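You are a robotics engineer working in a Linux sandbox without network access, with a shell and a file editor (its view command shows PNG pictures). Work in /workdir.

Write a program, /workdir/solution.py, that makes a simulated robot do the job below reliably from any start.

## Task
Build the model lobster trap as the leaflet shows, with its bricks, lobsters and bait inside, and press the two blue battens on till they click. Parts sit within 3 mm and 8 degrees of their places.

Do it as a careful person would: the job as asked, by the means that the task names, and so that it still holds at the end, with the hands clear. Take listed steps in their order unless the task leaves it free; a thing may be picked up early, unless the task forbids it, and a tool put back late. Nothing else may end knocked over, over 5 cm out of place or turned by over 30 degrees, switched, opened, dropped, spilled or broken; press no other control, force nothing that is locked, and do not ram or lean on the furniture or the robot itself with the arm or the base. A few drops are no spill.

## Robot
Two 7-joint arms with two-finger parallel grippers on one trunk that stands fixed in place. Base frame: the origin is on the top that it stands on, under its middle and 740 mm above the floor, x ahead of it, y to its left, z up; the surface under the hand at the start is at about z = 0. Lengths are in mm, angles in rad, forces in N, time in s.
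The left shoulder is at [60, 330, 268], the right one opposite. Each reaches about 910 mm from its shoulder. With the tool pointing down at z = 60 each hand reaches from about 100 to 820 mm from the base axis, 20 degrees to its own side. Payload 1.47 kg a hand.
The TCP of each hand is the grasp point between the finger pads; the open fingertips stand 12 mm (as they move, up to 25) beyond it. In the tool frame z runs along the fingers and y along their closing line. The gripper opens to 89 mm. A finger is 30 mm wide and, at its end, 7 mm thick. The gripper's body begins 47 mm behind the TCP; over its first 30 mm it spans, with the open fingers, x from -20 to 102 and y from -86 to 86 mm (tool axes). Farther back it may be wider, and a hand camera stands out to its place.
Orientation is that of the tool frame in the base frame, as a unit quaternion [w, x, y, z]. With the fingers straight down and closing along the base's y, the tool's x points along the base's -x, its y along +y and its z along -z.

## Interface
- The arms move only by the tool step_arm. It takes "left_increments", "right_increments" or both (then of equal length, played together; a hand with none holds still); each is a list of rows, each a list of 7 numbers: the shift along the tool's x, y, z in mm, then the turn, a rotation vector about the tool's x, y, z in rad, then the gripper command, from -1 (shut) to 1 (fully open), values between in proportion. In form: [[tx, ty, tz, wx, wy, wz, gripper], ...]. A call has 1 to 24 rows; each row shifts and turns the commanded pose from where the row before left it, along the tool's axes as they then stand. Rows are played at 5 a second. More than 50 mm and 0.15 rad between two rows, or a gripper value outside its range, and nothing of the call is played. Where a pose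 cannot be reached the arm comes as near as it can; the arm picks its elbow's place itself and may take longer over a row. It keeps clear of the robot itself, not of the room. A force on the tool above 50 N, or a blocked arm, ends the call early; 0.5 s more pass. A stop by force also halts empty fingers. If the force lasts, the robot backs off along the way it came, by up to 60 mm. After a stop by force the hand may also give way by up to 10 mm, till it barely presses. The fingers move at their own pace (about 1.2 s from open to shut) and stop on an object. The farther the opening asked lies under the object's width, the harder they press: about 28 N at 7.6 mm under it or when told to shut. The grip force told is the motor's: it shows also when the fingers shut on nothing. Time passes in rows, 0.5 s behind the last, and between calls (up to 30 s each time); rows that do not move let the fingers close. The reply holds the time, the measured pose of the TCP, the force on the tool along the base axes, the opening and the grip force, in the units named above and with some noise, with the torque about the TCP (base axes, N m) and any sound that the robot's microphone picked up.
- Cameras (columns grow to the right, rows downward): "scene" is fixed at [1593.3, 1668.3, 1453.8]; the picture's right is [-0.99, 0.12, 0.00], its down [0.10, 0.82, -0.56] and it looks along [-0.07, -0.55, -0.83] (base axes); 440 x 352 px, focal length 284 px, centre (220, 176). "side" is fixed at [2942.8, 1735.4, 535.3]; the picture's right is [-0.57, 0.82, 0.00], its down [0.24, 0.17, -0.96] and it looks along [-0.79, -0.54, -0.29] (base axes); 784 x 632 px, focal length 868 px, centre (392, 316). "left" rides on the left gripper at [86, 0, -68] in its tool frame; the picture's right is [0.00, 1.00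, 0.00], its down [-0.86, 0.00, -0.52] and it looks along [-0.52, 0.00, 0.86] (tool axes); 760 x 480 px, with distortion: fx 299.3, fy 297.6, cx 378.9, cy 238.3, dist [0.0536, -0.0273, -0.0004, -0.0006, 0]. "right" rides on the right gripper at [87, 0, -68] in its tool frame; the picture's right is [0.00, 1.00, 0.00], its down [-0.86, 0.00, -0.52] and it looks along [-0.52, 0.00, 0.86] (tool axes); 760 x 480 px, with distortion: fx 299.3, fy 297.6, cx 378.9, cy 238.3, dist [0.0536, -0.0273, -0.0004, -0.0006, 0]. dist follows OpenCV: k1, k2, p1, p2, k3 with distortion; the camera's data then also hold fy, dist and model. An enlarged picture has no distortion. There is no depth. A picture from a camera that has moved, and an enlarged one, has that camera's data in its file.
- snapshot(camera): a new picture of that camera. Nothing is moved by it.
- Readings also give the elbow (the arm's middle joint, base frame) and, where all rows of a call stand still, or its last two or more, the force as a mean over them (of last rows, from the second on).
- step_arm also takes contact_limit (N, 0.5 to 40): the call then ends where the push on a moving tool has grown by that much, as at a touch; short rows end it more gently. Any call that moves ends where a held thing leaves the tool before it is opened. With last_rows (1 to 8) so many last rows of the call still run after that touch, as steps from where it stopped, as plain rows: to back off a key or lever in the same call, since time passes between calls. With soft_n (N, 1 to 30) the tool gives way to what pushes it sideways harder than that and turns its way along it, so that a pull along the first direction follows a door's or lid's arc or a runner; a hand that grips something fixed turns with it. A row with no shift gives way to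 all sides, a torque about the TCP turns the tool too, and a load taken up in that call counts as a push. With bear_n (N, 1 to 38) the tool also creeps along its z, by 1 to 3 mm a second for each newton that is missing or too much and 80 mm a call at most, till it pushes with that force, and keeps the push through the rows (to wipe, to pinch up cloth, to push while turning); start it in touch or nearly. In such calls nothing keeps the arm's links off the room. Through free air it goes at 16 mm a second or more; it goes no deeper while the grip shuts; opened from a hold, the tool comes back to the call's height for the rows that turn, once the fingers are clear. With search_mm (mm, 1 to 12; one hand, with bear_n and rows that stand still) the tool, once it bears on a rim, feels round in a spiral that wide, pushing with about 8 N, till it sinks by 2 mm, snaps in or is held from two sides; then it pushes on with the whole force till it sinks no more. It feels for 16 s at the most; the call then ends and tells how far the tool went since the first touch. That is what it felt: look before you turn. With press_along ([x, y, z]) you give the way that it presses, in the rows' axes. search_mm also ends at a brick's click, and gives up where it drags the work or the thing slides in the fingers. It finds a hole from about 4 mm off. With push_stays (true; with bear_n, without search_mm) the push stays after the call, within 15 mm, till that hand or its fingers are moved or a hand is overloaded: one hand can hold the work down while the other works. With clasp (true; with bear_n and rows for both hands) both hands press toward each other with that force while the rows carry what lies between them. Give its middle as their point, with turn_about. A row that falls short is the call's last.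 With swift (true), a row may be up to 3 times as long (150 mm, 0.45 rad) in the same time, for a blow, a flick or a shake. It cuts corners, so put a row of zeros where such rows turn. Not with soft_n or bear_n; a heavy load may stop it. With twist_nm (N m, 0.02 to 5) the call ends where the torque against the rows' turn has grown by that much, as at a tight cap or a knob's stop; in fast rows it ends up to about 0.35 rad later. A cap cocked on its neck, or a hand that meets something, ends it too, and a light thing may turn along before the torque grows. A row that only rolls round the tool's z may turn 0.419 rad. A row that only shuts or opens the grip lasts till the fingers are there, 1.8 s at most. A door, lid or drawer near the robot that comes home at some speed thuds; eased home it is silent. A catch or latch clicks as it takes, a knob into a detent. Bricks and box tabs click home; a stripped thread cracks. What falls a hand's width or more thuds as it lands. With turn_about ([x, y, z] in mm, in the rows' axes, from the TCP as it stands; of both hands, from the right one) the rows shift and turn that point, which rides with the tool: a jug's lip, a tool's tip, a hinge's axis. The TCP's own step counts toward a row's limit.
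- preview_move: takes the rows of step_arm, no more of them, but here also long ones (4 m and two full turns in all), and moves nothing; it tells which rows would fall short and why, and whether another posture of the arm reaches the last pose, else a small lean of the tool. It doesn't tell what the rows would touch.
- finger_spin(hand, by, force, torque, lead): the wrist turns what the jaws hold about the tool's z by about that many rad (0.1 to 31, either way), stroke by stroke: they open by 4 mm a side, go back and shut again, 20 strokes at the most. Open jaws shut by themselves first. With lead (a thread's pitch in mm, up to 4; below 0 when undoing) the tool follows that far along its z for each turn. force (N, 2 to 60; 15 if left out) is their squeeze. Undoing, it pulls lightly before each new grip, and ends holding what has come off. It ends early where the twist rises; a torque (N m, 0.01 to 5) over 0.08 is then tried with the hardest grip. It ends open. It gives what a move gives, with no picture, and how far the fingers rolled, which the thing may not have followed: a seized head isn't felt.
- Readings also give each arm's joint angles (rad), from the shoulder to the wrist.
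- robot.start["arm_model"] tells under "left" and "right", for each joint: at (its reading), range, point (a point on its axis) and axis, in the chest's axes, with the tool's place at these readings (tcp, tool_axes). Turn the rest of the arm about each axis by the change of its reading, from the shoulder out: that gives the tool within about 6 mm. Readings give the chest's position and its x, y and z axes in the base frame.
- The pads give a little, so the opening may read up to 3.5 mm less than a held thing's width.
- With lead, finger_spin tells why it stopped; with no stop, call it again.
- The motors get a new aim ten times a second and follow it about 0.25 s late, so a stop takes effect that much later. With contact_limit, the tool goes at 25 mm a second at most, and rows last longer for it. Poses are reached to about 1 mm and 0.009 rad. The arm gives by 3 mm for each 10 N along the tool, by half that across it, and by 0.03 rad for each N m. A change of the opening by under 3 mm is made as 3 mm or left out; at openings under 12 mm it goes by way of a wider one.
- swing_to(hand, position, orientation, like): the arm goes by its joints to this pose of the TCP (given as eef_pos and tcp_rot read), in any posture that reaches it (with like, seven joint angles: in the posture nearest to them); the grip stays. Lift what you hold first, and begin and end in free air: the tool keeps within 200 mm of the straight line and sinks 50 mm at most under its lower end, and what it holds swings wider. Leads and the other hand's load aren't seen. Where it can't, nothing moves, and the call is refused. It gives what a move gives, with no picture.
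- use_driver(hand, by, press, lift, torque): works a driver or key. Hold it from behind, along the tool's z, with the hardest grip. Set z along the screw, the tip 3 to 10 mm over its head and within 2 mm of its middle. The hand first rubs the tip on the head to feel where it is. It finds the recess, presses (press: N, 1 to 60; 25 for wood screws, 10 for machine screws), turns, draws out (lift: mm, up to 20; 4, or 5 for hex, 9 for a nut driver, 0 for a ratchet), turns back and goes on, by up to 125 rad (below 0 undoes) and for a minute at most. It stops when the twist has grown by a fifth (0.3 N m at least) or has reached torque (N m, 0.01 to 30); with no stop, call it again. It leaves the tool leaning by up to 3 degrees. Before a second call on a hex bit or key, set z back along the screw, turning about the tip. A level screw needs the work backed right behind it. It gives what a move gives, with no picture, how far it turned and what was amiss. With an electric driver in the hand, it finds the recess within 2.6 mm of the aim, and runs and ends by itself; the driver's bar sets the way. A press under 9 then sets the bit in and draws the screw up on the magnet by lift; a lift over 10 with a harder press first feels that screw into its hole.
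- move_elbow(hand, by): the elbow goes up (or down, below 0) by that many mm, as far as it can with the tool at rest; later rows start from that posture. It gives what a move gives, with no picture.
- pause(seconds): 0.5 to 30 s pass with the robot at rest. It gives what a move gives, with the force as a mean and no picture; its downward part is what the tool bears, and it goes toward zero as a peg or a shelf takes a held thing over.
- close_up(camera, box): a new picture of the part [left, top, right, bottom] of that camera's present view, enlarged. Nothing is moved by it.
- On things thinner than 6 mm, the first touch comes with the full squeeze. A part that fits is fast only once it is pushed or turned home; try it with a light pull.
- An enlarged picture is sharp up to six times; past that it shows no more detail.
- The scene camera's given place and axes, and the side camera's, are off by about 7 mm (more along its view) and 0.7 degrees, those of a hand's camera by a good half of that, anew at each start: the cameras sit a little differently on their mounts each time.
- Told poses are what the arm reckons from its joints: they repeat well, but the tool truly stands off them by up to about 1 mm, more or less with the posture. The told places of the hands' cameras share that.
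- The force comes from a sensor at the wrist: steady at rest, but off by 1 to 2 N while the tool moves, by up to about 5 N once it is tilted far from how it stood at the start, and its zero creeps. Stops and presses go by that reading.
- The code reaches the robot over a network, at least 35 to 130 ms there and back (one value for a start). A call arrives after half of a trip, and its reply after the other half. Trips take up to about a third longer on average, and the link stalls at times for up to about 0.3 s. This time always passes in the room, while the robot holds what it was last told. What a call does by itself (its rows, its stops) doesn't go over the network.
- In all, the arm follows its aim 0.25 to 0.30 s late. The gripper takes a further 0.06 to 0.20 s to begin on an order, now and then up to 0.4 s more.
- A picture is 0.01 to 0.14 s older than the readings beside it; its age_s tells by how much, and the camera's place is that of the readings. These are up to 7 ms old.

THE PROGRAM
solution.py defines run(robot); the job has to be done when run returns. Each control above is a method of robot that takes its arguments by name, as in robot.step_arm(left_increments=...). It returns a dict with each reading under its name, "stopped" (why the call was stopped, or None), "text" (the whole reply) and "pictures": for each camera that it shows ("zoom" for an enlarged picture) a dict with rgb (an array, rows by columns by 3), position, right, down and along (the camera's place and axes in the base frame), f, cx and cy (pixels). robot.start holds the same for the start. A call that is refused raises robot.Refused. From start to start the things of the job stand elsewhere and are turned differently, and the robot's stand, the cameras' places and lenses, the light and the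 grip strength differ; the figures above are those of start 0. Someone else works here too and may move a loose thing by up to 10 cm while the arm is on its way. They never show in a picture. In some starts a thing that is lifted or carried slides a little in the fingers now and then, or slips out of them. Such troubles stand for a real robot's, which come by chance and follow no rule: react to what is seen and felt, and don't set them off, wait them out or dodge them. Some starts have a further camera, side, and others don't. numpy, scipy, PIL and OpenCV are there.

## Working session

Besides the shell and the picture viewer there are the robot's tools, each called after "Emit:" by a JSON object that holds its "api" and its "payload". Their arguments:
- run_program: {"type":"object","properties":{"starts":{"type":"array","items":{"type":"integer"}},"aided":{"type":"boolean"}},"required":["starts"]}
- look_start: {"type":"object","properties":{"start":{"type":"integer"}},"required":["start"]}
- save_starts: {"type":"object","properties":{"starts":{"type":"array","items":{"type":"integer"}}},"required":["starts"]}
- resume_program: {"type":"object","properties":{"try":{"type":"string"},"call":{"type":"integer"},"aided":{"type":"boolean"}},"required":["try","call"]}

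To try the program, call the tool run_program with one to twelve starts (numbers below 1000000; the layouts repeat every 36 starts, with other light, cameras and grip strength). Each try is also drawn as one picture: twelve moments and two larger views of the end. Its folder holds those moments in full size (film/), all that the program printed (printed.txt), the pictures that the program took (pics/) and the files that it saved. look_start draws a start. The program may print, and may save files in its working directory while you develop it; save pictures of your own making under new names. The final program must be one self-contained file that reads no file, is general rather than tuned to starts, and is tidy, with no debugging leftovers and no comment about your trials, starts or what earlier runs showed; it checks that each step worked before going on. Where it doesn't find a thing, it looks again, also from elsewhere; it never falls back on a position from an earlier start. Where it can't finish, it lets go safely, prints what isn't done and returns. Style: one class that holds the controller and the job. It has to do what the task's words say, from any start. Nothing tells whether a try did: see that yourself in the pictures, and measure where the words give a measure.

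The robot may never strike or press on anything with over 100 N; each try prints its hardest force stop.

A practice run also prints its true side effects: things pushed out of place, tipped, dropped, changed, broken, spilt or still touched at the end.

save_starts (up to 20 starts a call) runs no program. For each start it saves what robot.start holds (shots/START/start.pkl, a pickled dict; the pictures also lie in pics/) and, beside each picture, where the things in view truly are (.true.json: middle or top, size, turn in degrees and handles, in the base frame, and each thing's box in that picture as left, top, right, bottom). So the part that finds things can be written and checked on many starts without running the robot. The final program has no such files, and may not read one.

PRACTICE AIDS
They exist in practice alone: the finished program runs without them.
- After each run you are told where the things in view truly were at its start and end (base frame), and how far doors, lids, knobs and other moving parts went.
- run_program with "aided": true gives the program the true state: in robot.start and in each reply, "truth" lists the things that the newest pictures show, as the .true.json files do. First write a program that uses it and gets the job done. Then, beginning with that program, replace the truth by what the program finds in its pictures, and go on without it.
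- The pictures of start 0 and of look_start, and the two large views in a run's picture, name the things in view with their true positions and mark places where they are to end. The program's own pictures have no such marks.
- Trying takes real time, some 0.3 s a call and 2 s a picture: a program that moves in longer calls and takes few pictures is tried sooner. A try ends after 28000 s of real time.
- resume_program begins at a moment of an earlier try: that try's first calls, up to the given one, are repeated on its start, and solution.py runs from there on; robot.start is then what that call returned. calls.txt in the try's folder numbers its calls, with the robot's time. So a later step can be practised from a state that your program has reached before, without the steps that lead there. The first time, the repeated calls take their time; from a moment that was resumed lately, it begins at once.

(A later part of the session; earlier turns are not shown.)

View /workdir/v/a.png

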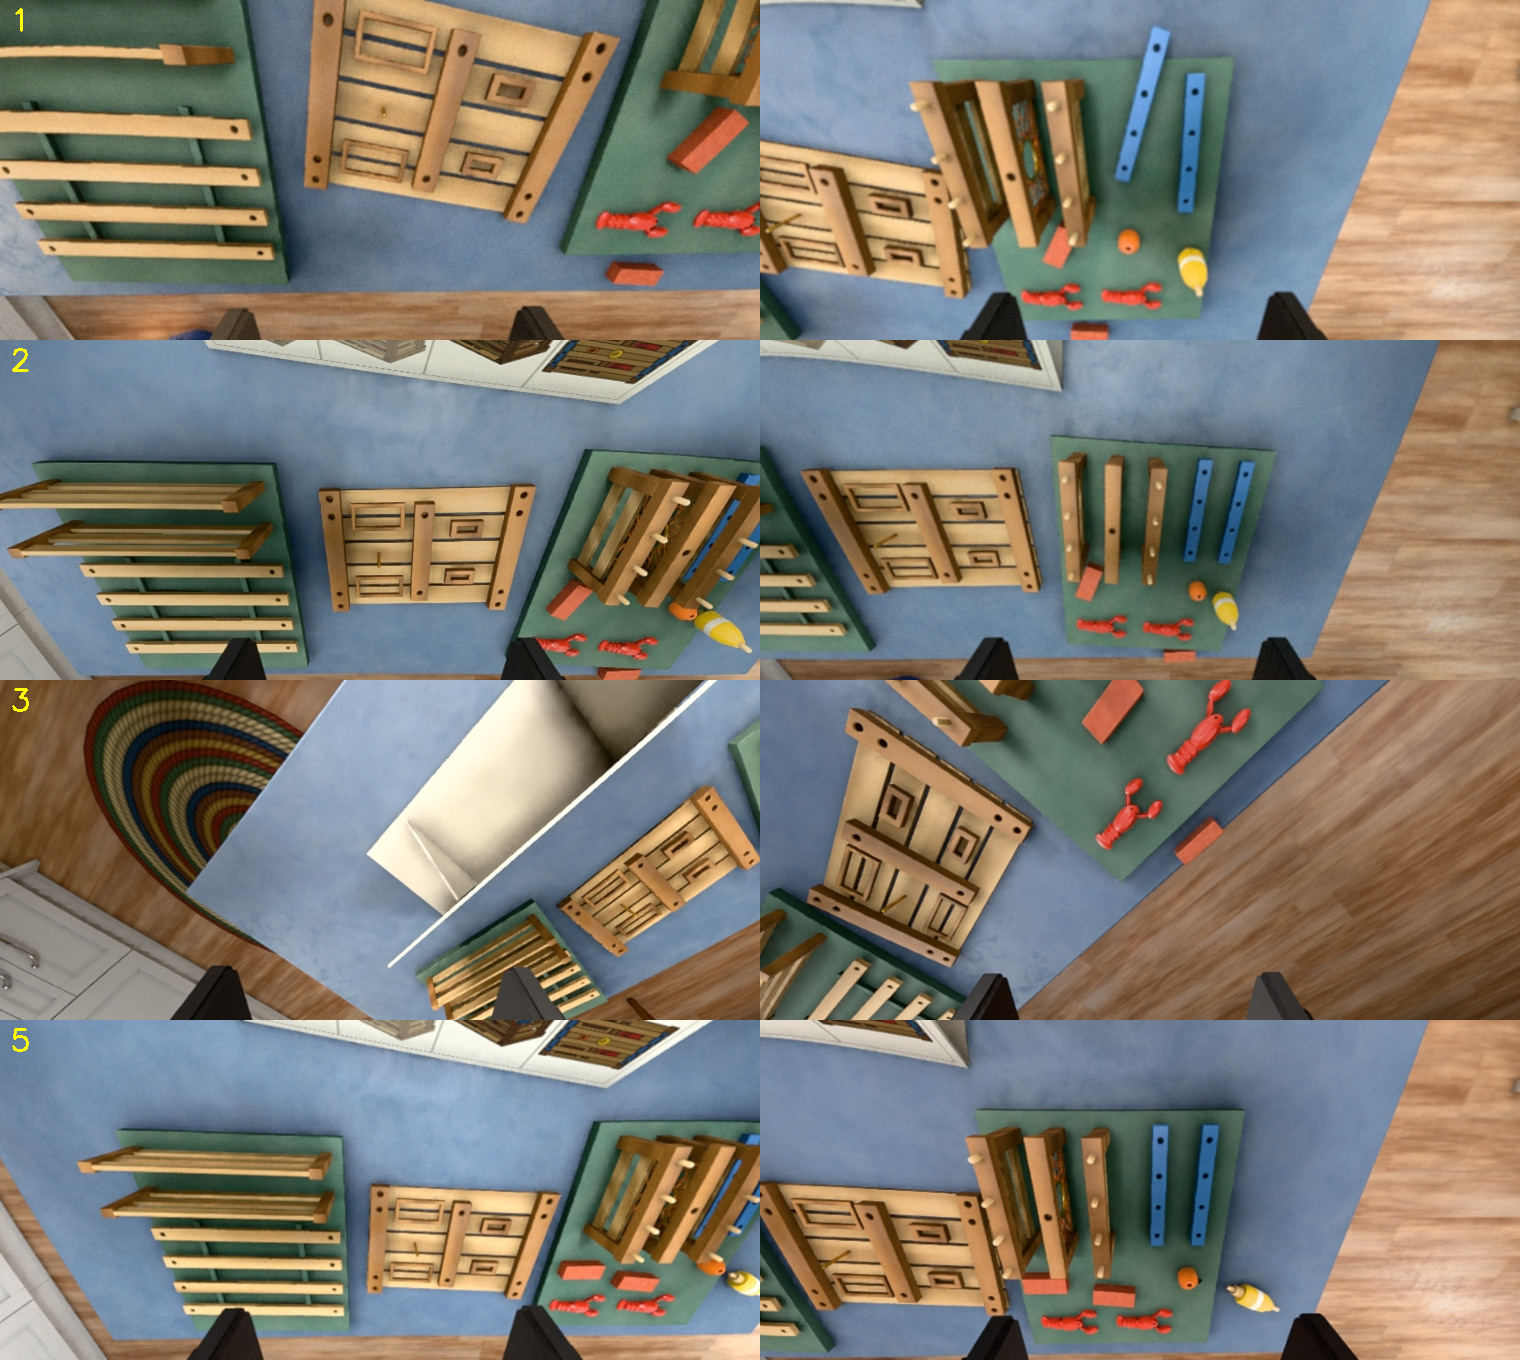

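View /workdir/v/b.png

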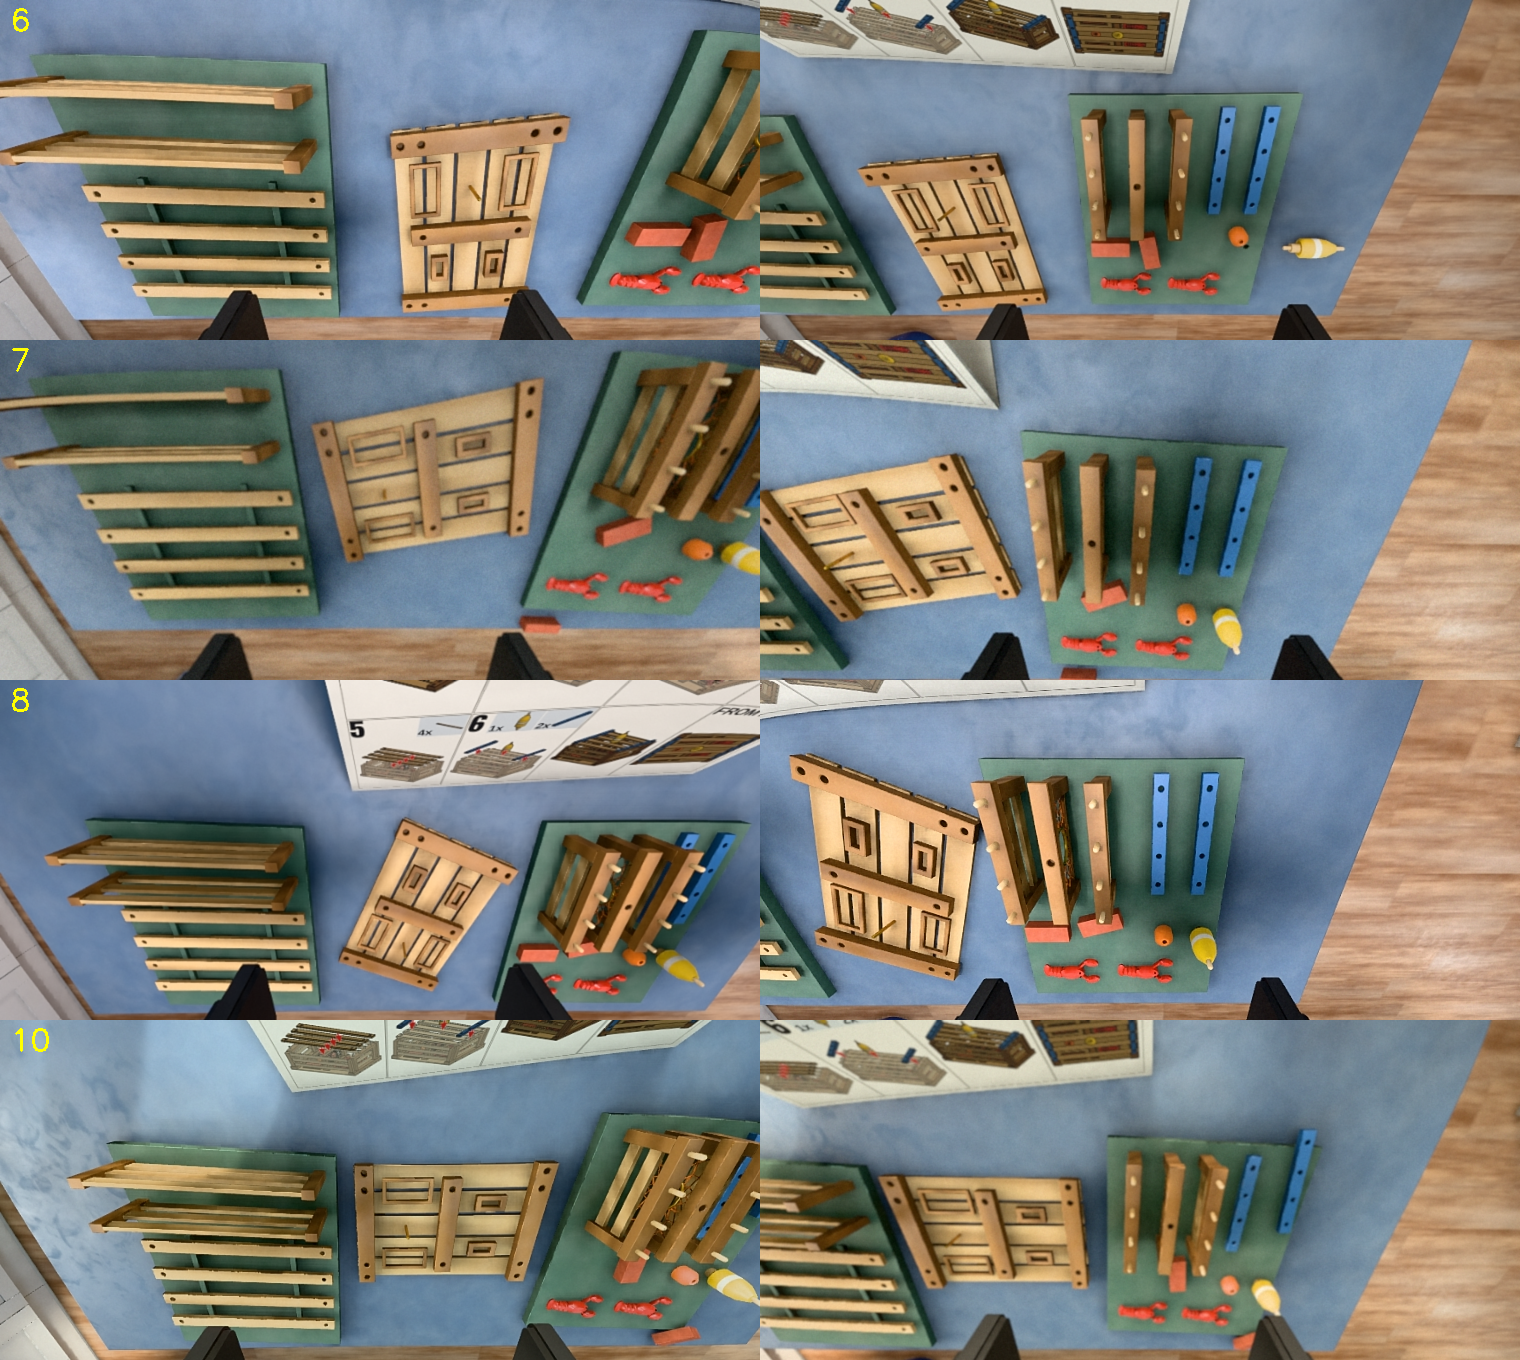

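View /workdir/v/c.png

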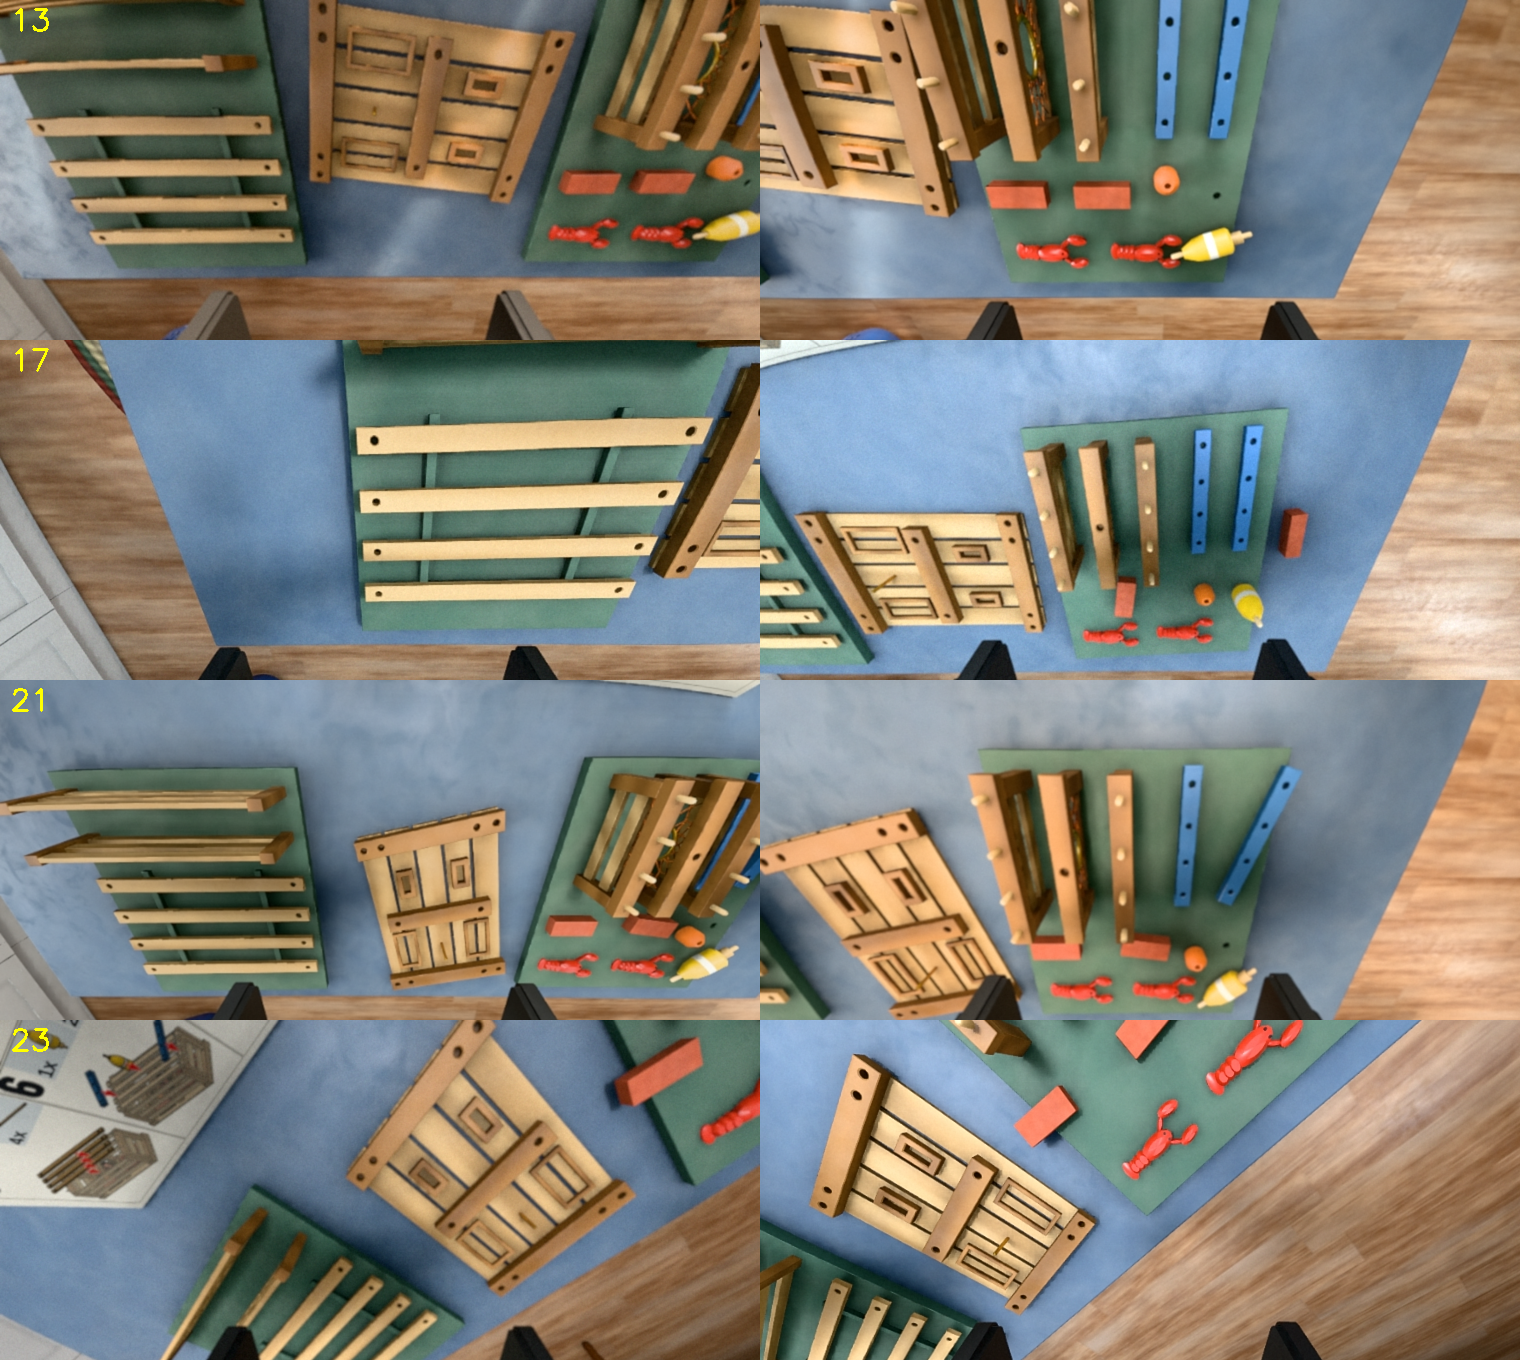

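View /workdir/v/d.png

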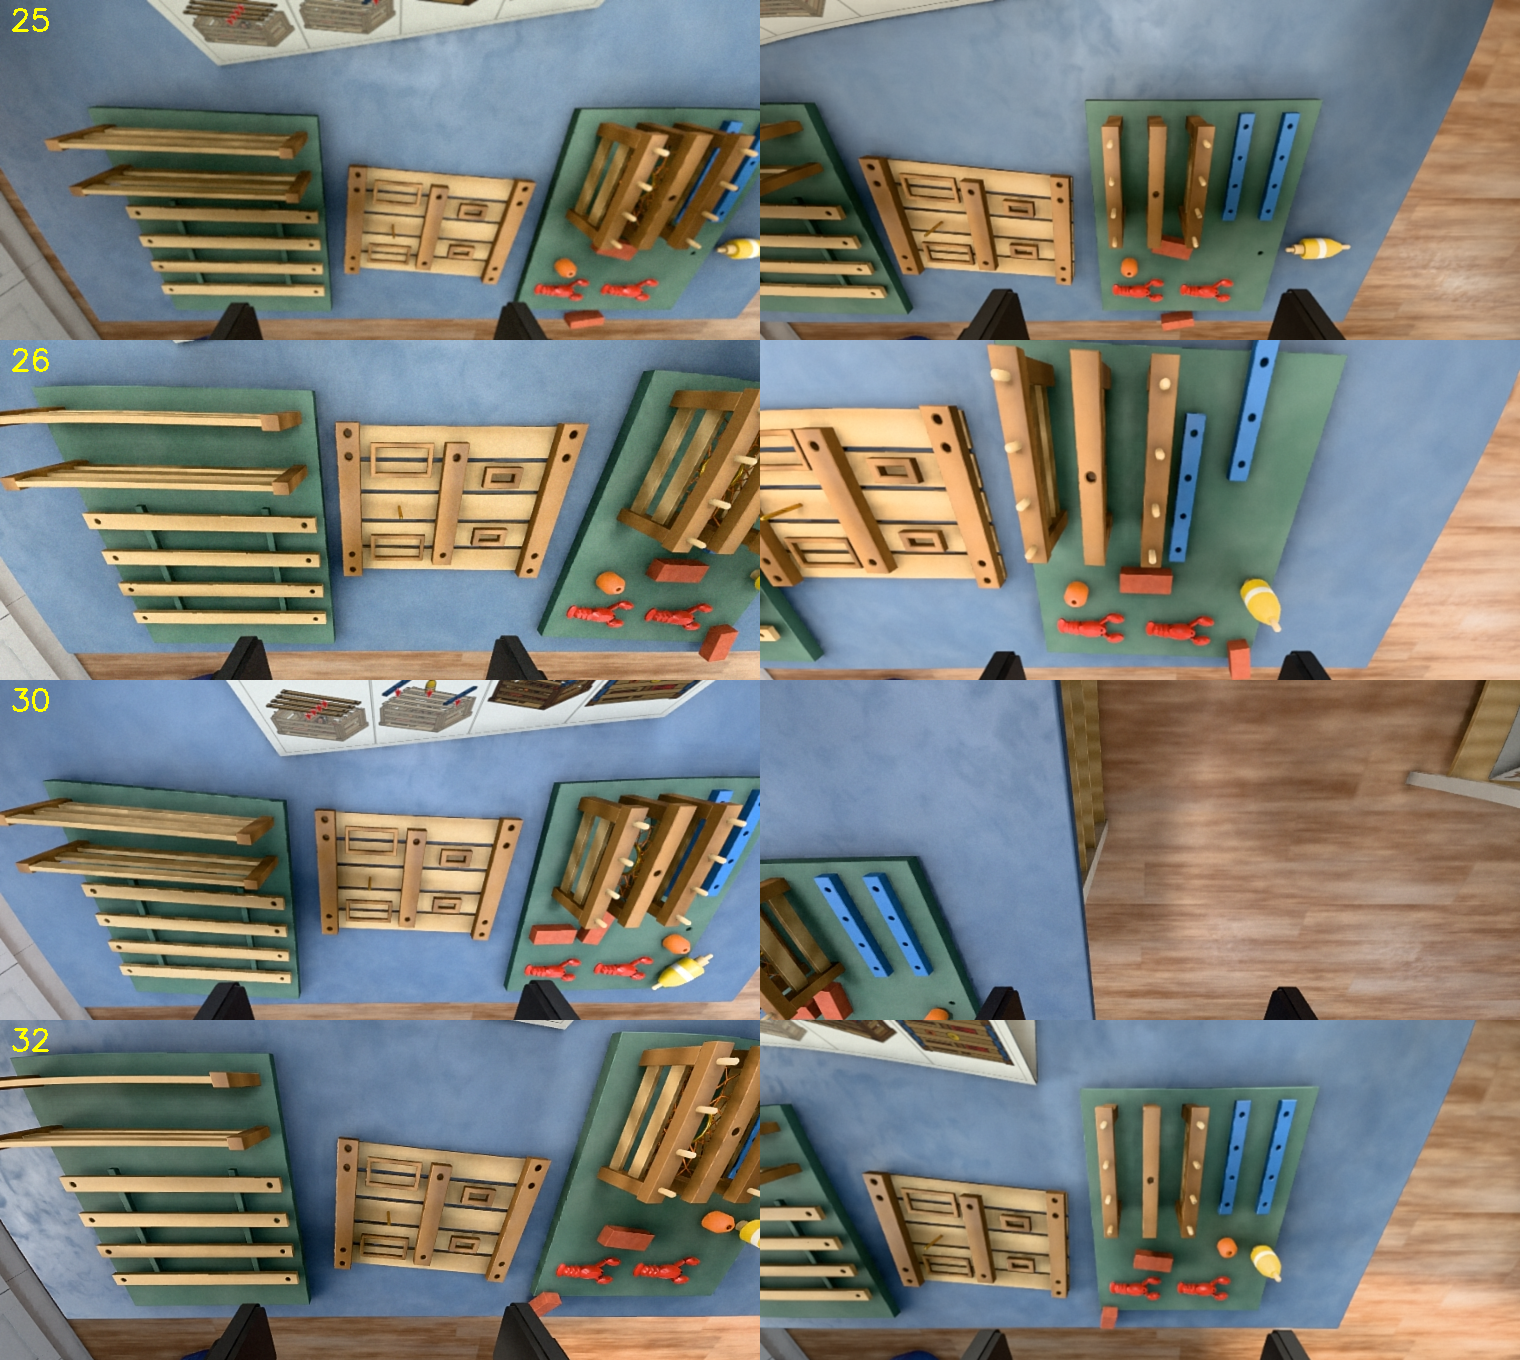

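```bash
cd /workdir; cat > truthsum2.py <<'E'
import json,glob,pickle,sys
for s in range(36):
    seen={}
    for f in glob.glob(f'shots/{s}/pics/*.true.json'):
        for t in json.load(open(f))['things']:
            seen[(t['name'],tuple(t['centre']))]=t
    print(s,'; '.join('%s %s y%d t%s z%s'%(n.split()[-1],list(map(int,c)),t['yaw'],t['tilt'],list(map(int,t['foot_top_z']))) for (n,c),t in sorted(seen.items()) if (t['tilt']!=0 or n not in ('trap floor','side panel','top lath','end frame','net frame','toy lobster','bait bead','ballast brick','model buoy'))))
E
python3 truthsum2.py
```

```text
0 buoy [584, 575, 15] y179 t90 z[-2, 32]
1 brick [690, 332, 9] y86 t180 z[0, 18]
2 
3 brick [413, 315, 12] y-46 t90 z[0, 24]
4 buoy [619, 574, 15] y-1 t90 z[-5, 35]
5 buoy [599, 507, 15] y-28 t90 z[-5, 35]
6 buoy [569, 577, 15] y-1 t90 z[-2, 32]
7 brick [708, 259, 12] y-93 t90 z[0, 24]
8 
9 brick [512, 214, 9] y178 t180 z[0, 18]
10 brick [681, 381, 22] y152 t29 z[-1, 45]
11 
12 buoy [639, 478, 15] y-105 t90 z[-6, 36]
13 buoy [619, 472, 33] y20 t90 z[12, 54]
14 
15 brick [543, 200, 12] y-174 t90 z[0, 24]; buoy [636, 472, 33] y43 t90 z[16, 50]
16 
17 brick [468, 535, 12] y-174 t90 z[0, 24]
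18 
19 buoy [557, 462, 15] y-4 t90 z[-2, 32]
20 
21 buoy [623, 279, 33] y-135 t90 z[16, 50]
22 brick [692, 298, 14] y102 t36 z[-1, 28]
23 
24 
25 brick [712, 311, 12] y-77 t90 z[0, 24]; buoy [558, 508, 15] y3 t90 z[-6, 36]
26 
27 
28 brick [708, 350, 12] y-96 t90 z[0, 24]
29 buoy [618, 459, 15] y177 t90 z[-6, 36]
30 buoy [626, 386, 33] y-130 t90 z[16, 50]
31 brick [719, 425, 12] y95 t90 z[0, 24]
32 brick [686, 246, 20] y169 t26 z[0, 41]
33 
34 brick [624, 193, 12] y174 t90 z[0, 24]
35 buoy [575, 429, 15] y-2 t90 z[-5, 35]
```

Emit:
{"api": "look_start", "payload": {"start": 3}}

```text
time_s: 0.0
left_eef_pos: [393.8, 242.4, 292.3]
left_tcp_rot: [0.0, -0.001, 1.0, -0.001]
left_ft_force: [0.0, 0.0, 0.0]
left_wrist_torque: [0.0, 0.0, 0.0]
left_finger_gap: 88.8
left_gripper_force: 0.0
left_joint angles: [1.201, -0.656, -0.723, 2.272, -0.419, 1.407, -2.477]
left_elbow: [38.9, 480.1, 523.9]
right_eef_pos: [300.5, -498.5, 429.4]
right_tcp_rot: [0.0, 0.002, 1.0, 0.0]
right_ft_force: [0.0, 0.0, 0.0]
right_wrist_torque: [0.0, 0.0, 0.0]
right_finger_gap: 88.8
right_gripper_force: 0.1
right_joint angles: [1.429, -1.311, -0.536, 1.822, -0.826, 2.405, -2.538]
right_elbow: [48.0, -602.9, 387.1]
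chest position: [0.0, 0.2, 267.7]
chest axes: [[1.0, -0.0002, 0.0], [0.0002, 1.0, 0.0], [0.0, 0.0, 1.0]]
pictures: runs/004_start3/pics/000_scene.png, runs/004_start3/pics/000_right.png, runs/004_start3/pics/000_left.png, runs/004_start3/pics/000_side.png
```

View /workdir/runs/004_start3/pics/000_side.png

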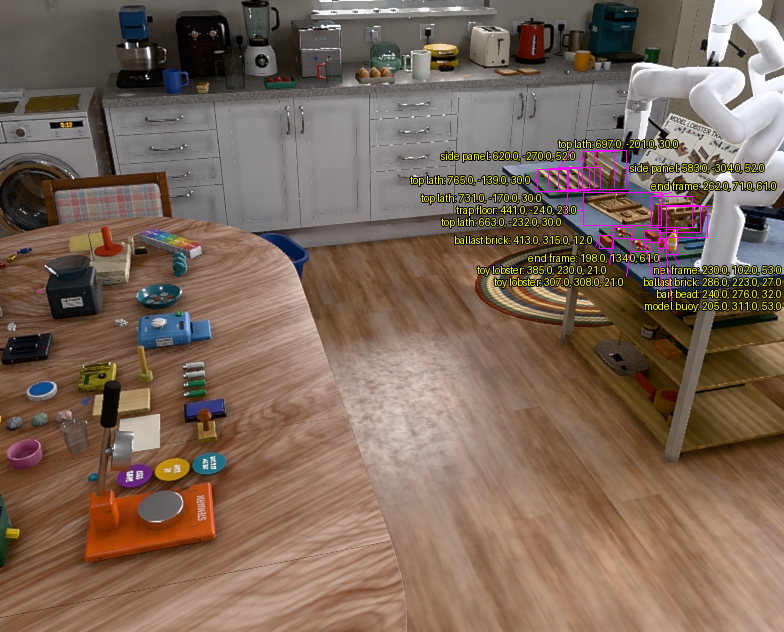

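View /workdir/runs/004_start3/pics/000_scene.png

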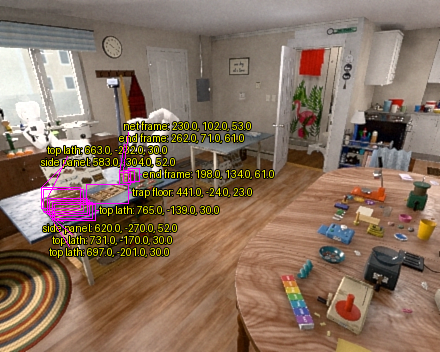

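```bash
cd /workdir; cat > xlib.py <<'E'
import numpy as np, cv2, time, pickle
from scipy.spatial.transform import Rotation as Rot
def Rz(a): return Rot.from_rotvec([0,0,a]).as_matrix()
def Ry(a): return Rot.from_rotvec([0,a,0]).as_matrix()
def Rx(a): return Rot.from_rotvec([a,0,0]).as_matrix()
DOWN=np.diag([-1.,1,-1])
def down(yaw,pitch=0): return Rz(np.radians(yaw))@DOWN@Ry(np.radians(pitch))
def q2R(q): return Rot.from_quat([q[1],q[2],q[3],q[0]]).as_matrix()
def R2q(R):
    q=Rot.from_matrix(R).as_quat(); return [float(q[3]),float(q[0]),float(q[1]),float(q[2])]
class X:
    def __init__(s,robot):
        s.r=robot; s.st=dict(robot.start); s.g={'left':1.,'right':1.}; s.n=0
    def call(s,name,**k):
        t=time.time(); r=getattr(s.r,name)(**k); s.n+=1
        s.st.update({a:b for a,b in r.items() if a!='pictures'})
        s.last=r; s.dt=time.time()-t
        return r
    def pose(s,h): return np.array(s.st[h+'_eef_pos']),q2R(s.st[h+'_tcp_rot'])
    def rows(s,h,p,R,step=40,rstep=.14):
        p0,R0=s.pose(h); p=np.array(p,float)
        w=Rot.from_matrix(R0.T@R).as_rotvec()
        n=max(1,int(np.ceil(max(np.linalg.norm(p-p0)/step,np.linalg.norm(w)/rstep))))
        out=[];Rc=R0
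        for i in range(n):
            out.append([*map(float,Rc.T@(p-p0)/n),*map(float,w/n),s.g[h]])
            Rc=Rc@Rot.from_rotvec(w/n).as_matrix()
        return out
    def go(s,h,p,R=None,step=40,**k):
        if R is None: R=s.pose(h)[1]
        rows=s.rows(h,p,R,step)
        for i in range(0,len(rows),24):
            r=s.call('step_arm',**{h+'_increments':rows[i:i+24]},**k)
            if r['stopped']: break
        s.rep('go',h,p,R); return r
    def rep(s,w,h,p,R):
        p1,R1=s.pose(h)
        print(s.n,w,h,np.round(p,1),'err',np.round(p1-p,1),np.round(Rot.from_matrix(R1@R.T).as_rotvec(),3),'q',s.st[h+'_joint angles'],'F',s.st[h+'_ft_force'],'t',s.st['time_s'],'dt %.1f'%s.dt,s.last['stopped'],list(s.last.get('pictures',{})))
    def swing(s,h,p,R,**k):
        try: r=s.call('swing_to',hand=h,position=list(map(float,p)),orientation=R2q(R),**k)
        except s.r.Refused as e: print('refused',e); return None
        s.rep('swing',h,np.array(p),R); return r
    def grip(s,h,g):
        s.g[h]=g; r=s.call('step_arm',**{h+'_increments':[[0,0,0,0,0,0,g]]})
        print(s.n,'grip',g,r[h+'_finger_gap'],r[h+'_gripper_force'],r[h+'_eef_pos'],r[h+'_ft_force']); return r
    def save(s,name,h,pic):
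        cv2.imwrite(name+'.png',pic['rgb'][:,:,::-1])
        d={k:v for k,v in pic.items() if k!='rgb'}; d['tool']=s.pose(h); d['hand']=h; d['gap']=s.st[h+'_finger_gap']; d['q']=s.st[h+'_joint angles']
        pickle.dump(d,open(name+'.pkl','wb'))
    def snap(s,h,name):
        r=s.call('snapshot',camera=h); s.save(name,h,r['pictures'][h]); print('snap %.1f'%s.dt); return r['pictures'][h]
    def zoom(s,h,name,box):
        r=s.call('close_up',camera=h,box=[float(b) for b in box]); s.save(name,h,r['pictures']['zoom']); print('zoom %.1f'%s.dt,r['text']); return r['pictures']['zoom']
    def zoom_at(s,h,name,pt,half):
        p,R=s.pose(h); c=p+R@np.array([86.5,0,-68]); A=R@np.array([[0,1,0],[-.8557,0,-.5176],[-.5176,0,.8557]]).T
        v=A.T@(np.array(pt)-c); u=379+299*v[0]/v[2]; w=238+298*v[1]/v[2]; hw=299*half/v[2]; hh=hw*480/760
        return s.zoom(h,name,[max(0,u-hw),max(0,w-hh),min(760,u+hw),min(480,w+hh)])
    def lookpose(s,pt,dist,yaw,elev):
        "camera at dist from pt, heading yaw, looking down by elev degrees"
        R=down(yaw,-(58.83-elev)*-1*-1) if False else None
        y=np.radians(yaw); e=np.radians(elev)
        al=np.array([np.cos(y)*np.cos(e),np.sin(y)*np.cos(e),-np.sin(e)]); ri=np.array([-np.sin(y),np.cos(y),0]); dn=np.cross(al,ri)
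        Rc=np.array([ri,dn,al]).T; Rt=Rc@np.array([[0,1,0],[-.8557,0,-.5176],[-.5176,0,.8557]])
        u,_,vt=np.linalg.svd(Rt); Rt=u@vt
        return np.array(pt)-dist*al-Rt@np.array([86.5,0,-68]),Rt
E
cat > solution.py <<'E'
import sys,os
sys.path.insert(0,'/workdir')
from xlib import *
def run(robot):
    x=X(robot); print(os.getcwd(),os.cpu_count())
    r=x.go('right',[462,0,380]); print(r['text'])
    x.go('right',[480,0,380],down(-90))
    x.go('right',[480,0,380],down(-170))
    x.go('right',[480,50,300],down(-180))
    x.snap('right','a1')
    p,R=x.lookpose([180,80,120],330,180,40)
    x.go('right',p,R)
    x.snap('right','a2')
    for i,b in enumerate([[190,100,380,240],[380,100,570,240],[190,240,380,380],[380,240,570,380]]):
        x.zoom('right','a2z%d'%i,b)
E
```

```text
(no output)
```

Emit:
{"api": "run_program", "payload": {"starts": [0], "aided": true}}

```text
start 0: the program ran to its end; ended at 11 s after 11 calls; force stops 0; side effects: none; picture: runs/005_start0/film.png
truly, at the start (base frame, mm): trap floor middle [495.0, 69.0, 23.0], turned 166.0 degrees; side panel middle [433.0, -234.0, 52.0], turned 90.0 degrees; side panel middle [383.0, -234.0, 52.0], turned 90.0 degrees; top lath middle [629.0, -233.0, 30.0], turned 90.0 degrees; top lath middle [583.0, -234.0, 30.0], turned 90.0 degrees; top lath middle [537.0, -234.0, 30.0], turned 90.0 degrees; top lath middle [491.0, -234.0, 30.0], turned 90.0 degrees; end frame middle [435.0, 265.0, 61.0], turned 90.0 degrees; end frame middle [435.0, 355.0, 61.0], turned 90.0 degrees; net frame middle [435.0, 310.0, 53.0], turned 90.0 degrees; ballast brick middle [560.0, 270.0, 27.0], turned 90.0 degrees; toy lobster middle [635.0, 290.0, 21.0], turned 90.0 degrees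; ballast brick middle [560.0, 355.0, 27.0], turned 90.0 degrees; toy lobster middle [635.0, 400.0, 21.0], turned 90.0 degrees; bait bead middle [565.0, 425.0, 32.0], turned 90.0 degrees; model buoy middle [584.0, 575.0, 15.0], turned 179.0 degrees
truly, at the end (base frame, mm): trap floor middle [495.0, 69.0, 23.0], turned 166.0 degrees; side panel middle [433.0, -234.0, 52.0], turned 90.0 degrees; side panel middle [383.0, -234.0, 52.0], turned 90.0 degrees; top lath middle [629.0, -233.0, 30.0], turned 90.0 degrees; top lath middle [583.0, -234.0, 30.0], turned 90.0 degrees; top lath middle [537.0, -234.0, 30.0], turned 90.0 degrees; top lath middle [491.0, -234.0, 30.0], turned 90.0 degrees; end frame middle [435.0, 265.0, 61.0], turned 90.0 degrees; end frame middle [435.0, 355.0, 61.0], turned 90.0 degrees; net frame middle [435.0, 310.0, 53.0], turned 90.0 degrees; ballast brick middle [560.0, 270.0, 27.0], turned 90.0 degrees; toy lobster middle [635.0, 290.0, 21.0], turned 90.0 degrees; ballast brick middle [560.0, 355.0, 27.0], turned 90.0 degrees; toy lobster middle [635.0, 400.0, 21.0], turned 90.0 degrees; bait bead middle [565.0, 425.0, 32.0], turned 90.0 degrees; model buoy middle [584.0, 575.0, 15.0], turned 179.0 degrees
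/workdir/runs/005_start0 2
1 go right [462   0 380] err [-0.9 -0.1 -0.6] [0.    0.002 0.002] q [0.45, 0.176, 0.274, 1.396, -0.044, 1.576, -2.421] F [0.1, -0.2, 0.1] t 1.1 dt 1.0 None []
time_s: 1.1
left_eef_pos: [413.2, 432.2, 327.1]
left_tcp_rot: [0.0, 0.001, 1.0, 0.001]
left_ft_force: [-0.1, 0.1, 0.1]
left_wrist_torque: [-0.01, -0.02, 0.0]
left_finger_gap: 88.8
left_gripper_force: 0.0
left_joint angles: [-0.696, -0.405, 0.337, 2.128, 0.131, 1.398, 2.731]
left_elbow: [18.1, 272.1, 557.0]
right_eef_pos: [461.1, -0.1, 379.4]
right_tcp_rot: [-0.003, 0.001, 1.0, 0.001]
right_ft_force: [0.1, -0.2, 0.1]
right_wrist_torque: [0.02, 0.02, -0.01]
right_finger_gap: 88.8
right_gripper_force: 0.1
right_joint angles: [0.45, 0.176, 0.274, 1.396, -0.044, 1.576, -2.421]
right_elbow: [144.9, -273.1, 547.8]
right joints allow a turn about the tool's z of: [5.411, -0.698]
chest position: [0.2, 0.0, 267.9]
chest axes: [[1.0, 0.0, 0.0], [0.0, 1.0, 0.0], [0.0, 0.0, 1.0]]
2 go right [480   0 380] err [0.7 0.5 0.9] [-0.003  0.003 -0.003] q [0.538, 0.241, 0.157, 1.302, -0.038, 1.606, -0.878] F [0.0, -0.4, 0.2] t 4.1 dt 2.5 None []
3 go right [480   0 380] err [-0.2 -0.2  0.2] [ 0.     0.    -0.002] q [0.623, 0.227, 0.052, 1.321, -0.012, 1.593, 0.501] F [-0.3, -0.2, 0.4] t 6.8 dt 2.2 None []
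4 go right [480  50 300] err [0.7 0.3 0.3] [-0.002 -0.     0.004] q [0.682, 0.314, 0.066, 1.431, -0.023, 1.396, 0.745] F [-0.4, -0.5, 0.7] t 8.1 dt 1.4 None []
snap 1.1
6 go right [329.   80.  295.7] err [ 0.3 -0.6 -1.2] [ 0.004 -0.007 -0.001] q [0.724, 0.206, 0.162, 1.592, 0.216, 1.552, 0.859] F [-0.1, 0.0, -0.4] t 10.5 dt 1.9 None []
snap 0.9
zoom 0.6 3.44 times; it has an f, cx and cy of its own
zoom 0.6 3.44 times; it has an f, cx and cy of its own
zoom 0.7 3.44 times; it has an f, cx and cy of its own
zoom 0.6 3.44 times; it has an f, cx and cy of its own
```

View /workdir/runs/005_start0/a2.png

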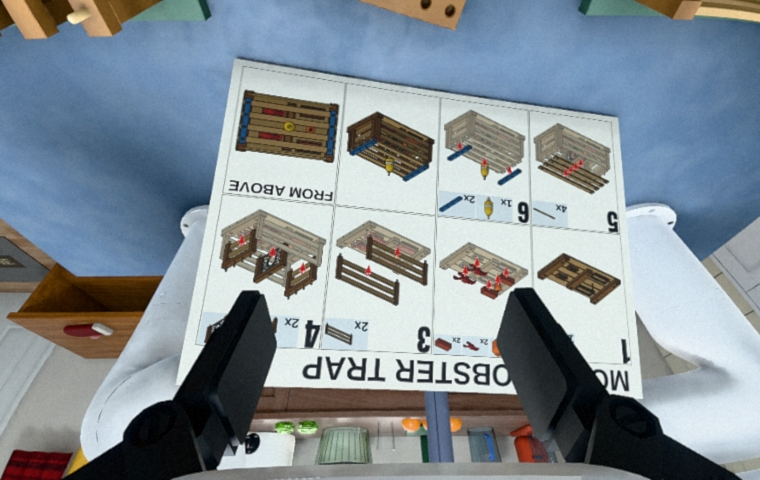

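```bash
cd /workdir/runs/005_start0; python3 -c "
import cv2,numpy as np
I=[cv2.imread('a2z%d.png'%i) for i in range(4)]
cv2.imwrite('/workdir/v/a.png',np.vstack([np.hstack(I[:2]),np.hstack(I[2:])]))"
```

```text
(no output)
```

View /workdir/v/a.png

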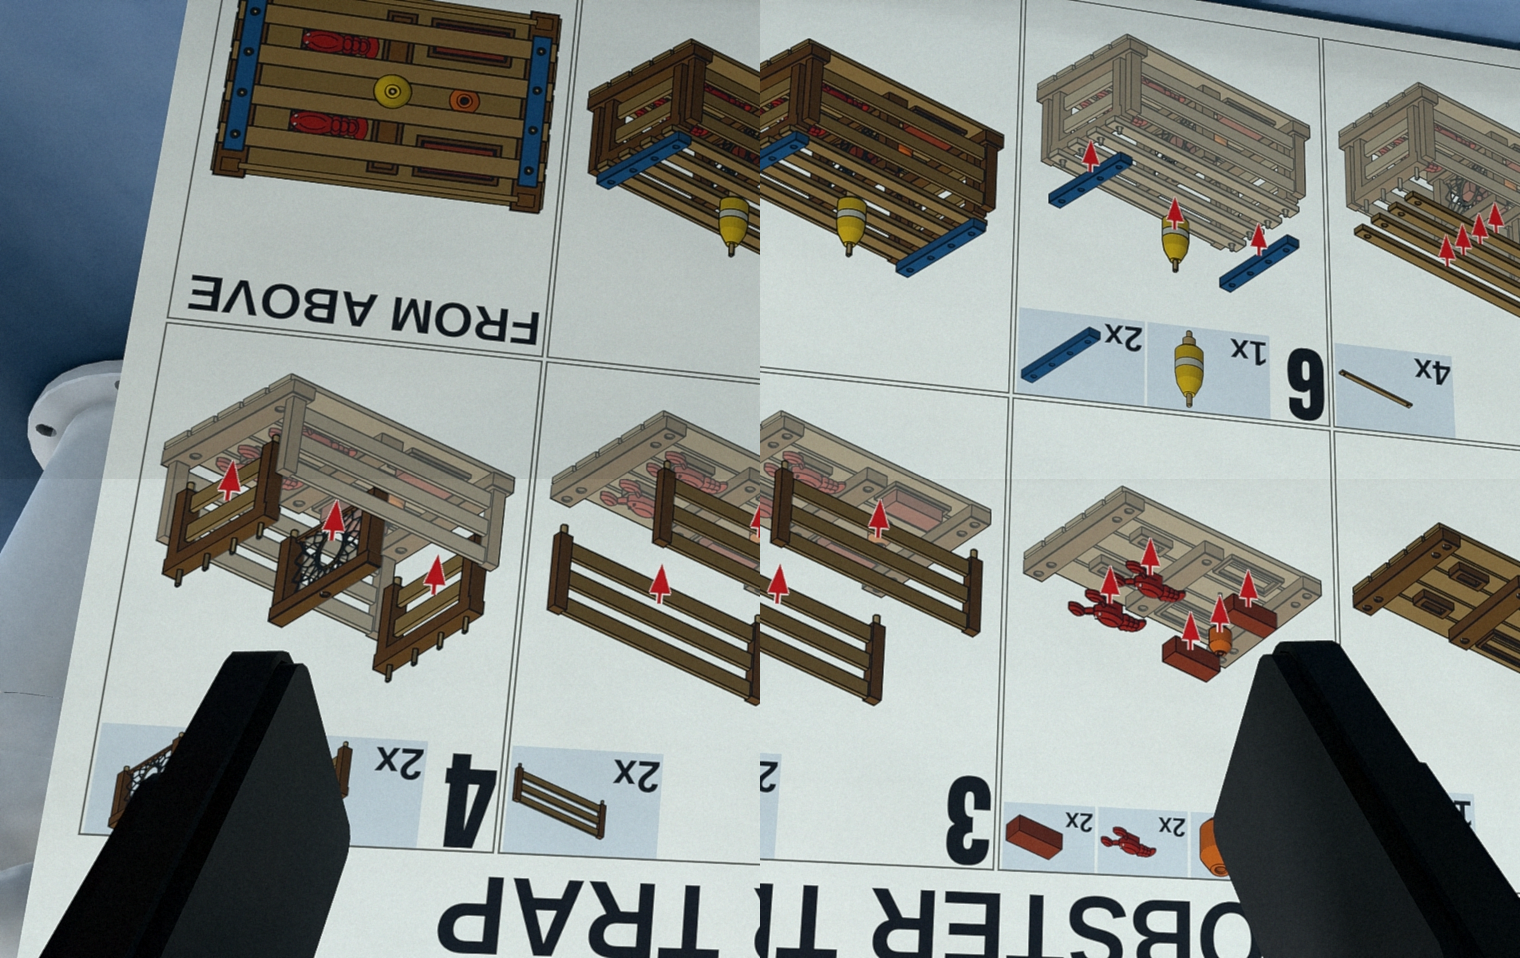

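```bash
cd /workdir; cat > solution.py <<'E'
import sys,os
sys.path.insert(0,'/workdir')
from xlib import *
def run(robot):
    x=X(robot)
    F=[495,69,15]
    x.go('left',[413,520,330])
    for i,(yaw,el) in enumerate([(0,80),(-50,62),(-104,80),(-150,62),(-194,80)]):
        p,R=x.lookpose(F,330,yaw,el); x.go('right',p,R)
        x.snap('right','f%d'%i); x.zoom_at('right','f%dz'%i,F,190)
        if i==2:
            for j,d in enumerate([(-75,-45),(-75,45),(75,-45),(75,45),(0,0)]):
                x.zoom_at('right','f2z%d'%j,np.array(F)+Rz(np.radians(166))@[d[0],d[1],0],85)
    # panels from the far side
    P=[433,-234,60]
    p,R=x.lookpose(P,330,-180,50); x.go('right',p+[0,0,0],R); x.snap('right','p0'); x.zoom_at('right','p0z',P,150); x.zoom_at('right','p0za',[433,-120,60],75)
    p,R=x.lookpose([430,-234,60],330,-180,88); x.go('right',p,R); x.snap('right','p1'); x.zoom_at('right','p1z',[420,-234,98],140); x.zoom_at('right','p1za',[410,-120,98],55)
    p,R=x.lookpose([510,-234,30],330,-90,85); x.go('right',p,R); x.snap('right','p2'); x.zoom_at('right','p2z',[510,-234,30],240); x.zoom_at('right','p2za',[510,-130,30],50)
    x.go('right',[400,-300,330])
    # left tray
    p,R=x.lookpose([435,355,60],300,-60,50); x.go('left',p,R); x.snap('left','e0'); x.zoom_at('left','e0z',[435,340,60],130)
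    p,R=x.lookpose([435,330,100],280,0,85); x.go('left',p,R); x.snap('left','e1'); x.zoom_at('left','e1z',[435,310,100],125); x.zoom_at('left','e1zb',[435,450,25],125)
    p,R=x.lookpose([600,380,25],260,0,80); x.go('left',p,R); x.snap('left','s0'); x.zoom_at('left','s0za',[635,400,25],50); x.zoom_at('left','s0zb',[565,440,25],50); x.zoom_at('left','s0zc',[584,575,15],75)
    p,R=x.lookpose([600,400,25],260,90,60); x.go('left',p+[0,0,20],R); x.snap('left','s1'); x.zoom_at('left','s1za',[635,400,25],55); x.zoom_at('left','s1zb',[565,440,25],50); x.zoom_at('left','s1zc',[584,575,15],75); x.zoom_at('left','s1zd',[450,450,25],95)
    p,R=x.lookpose([600,400,25],260,170,45); x.go('left',p+[0,0,20],R); x.snap('left','s2'); x.zoom_at('left','s2za',[635,400,25],55); x.zoom_at('left','s2zb',[565,425,30],45); x.zoom_at('left','s2zc',[435,330,70],110)
E
```

```text
(no output)
```

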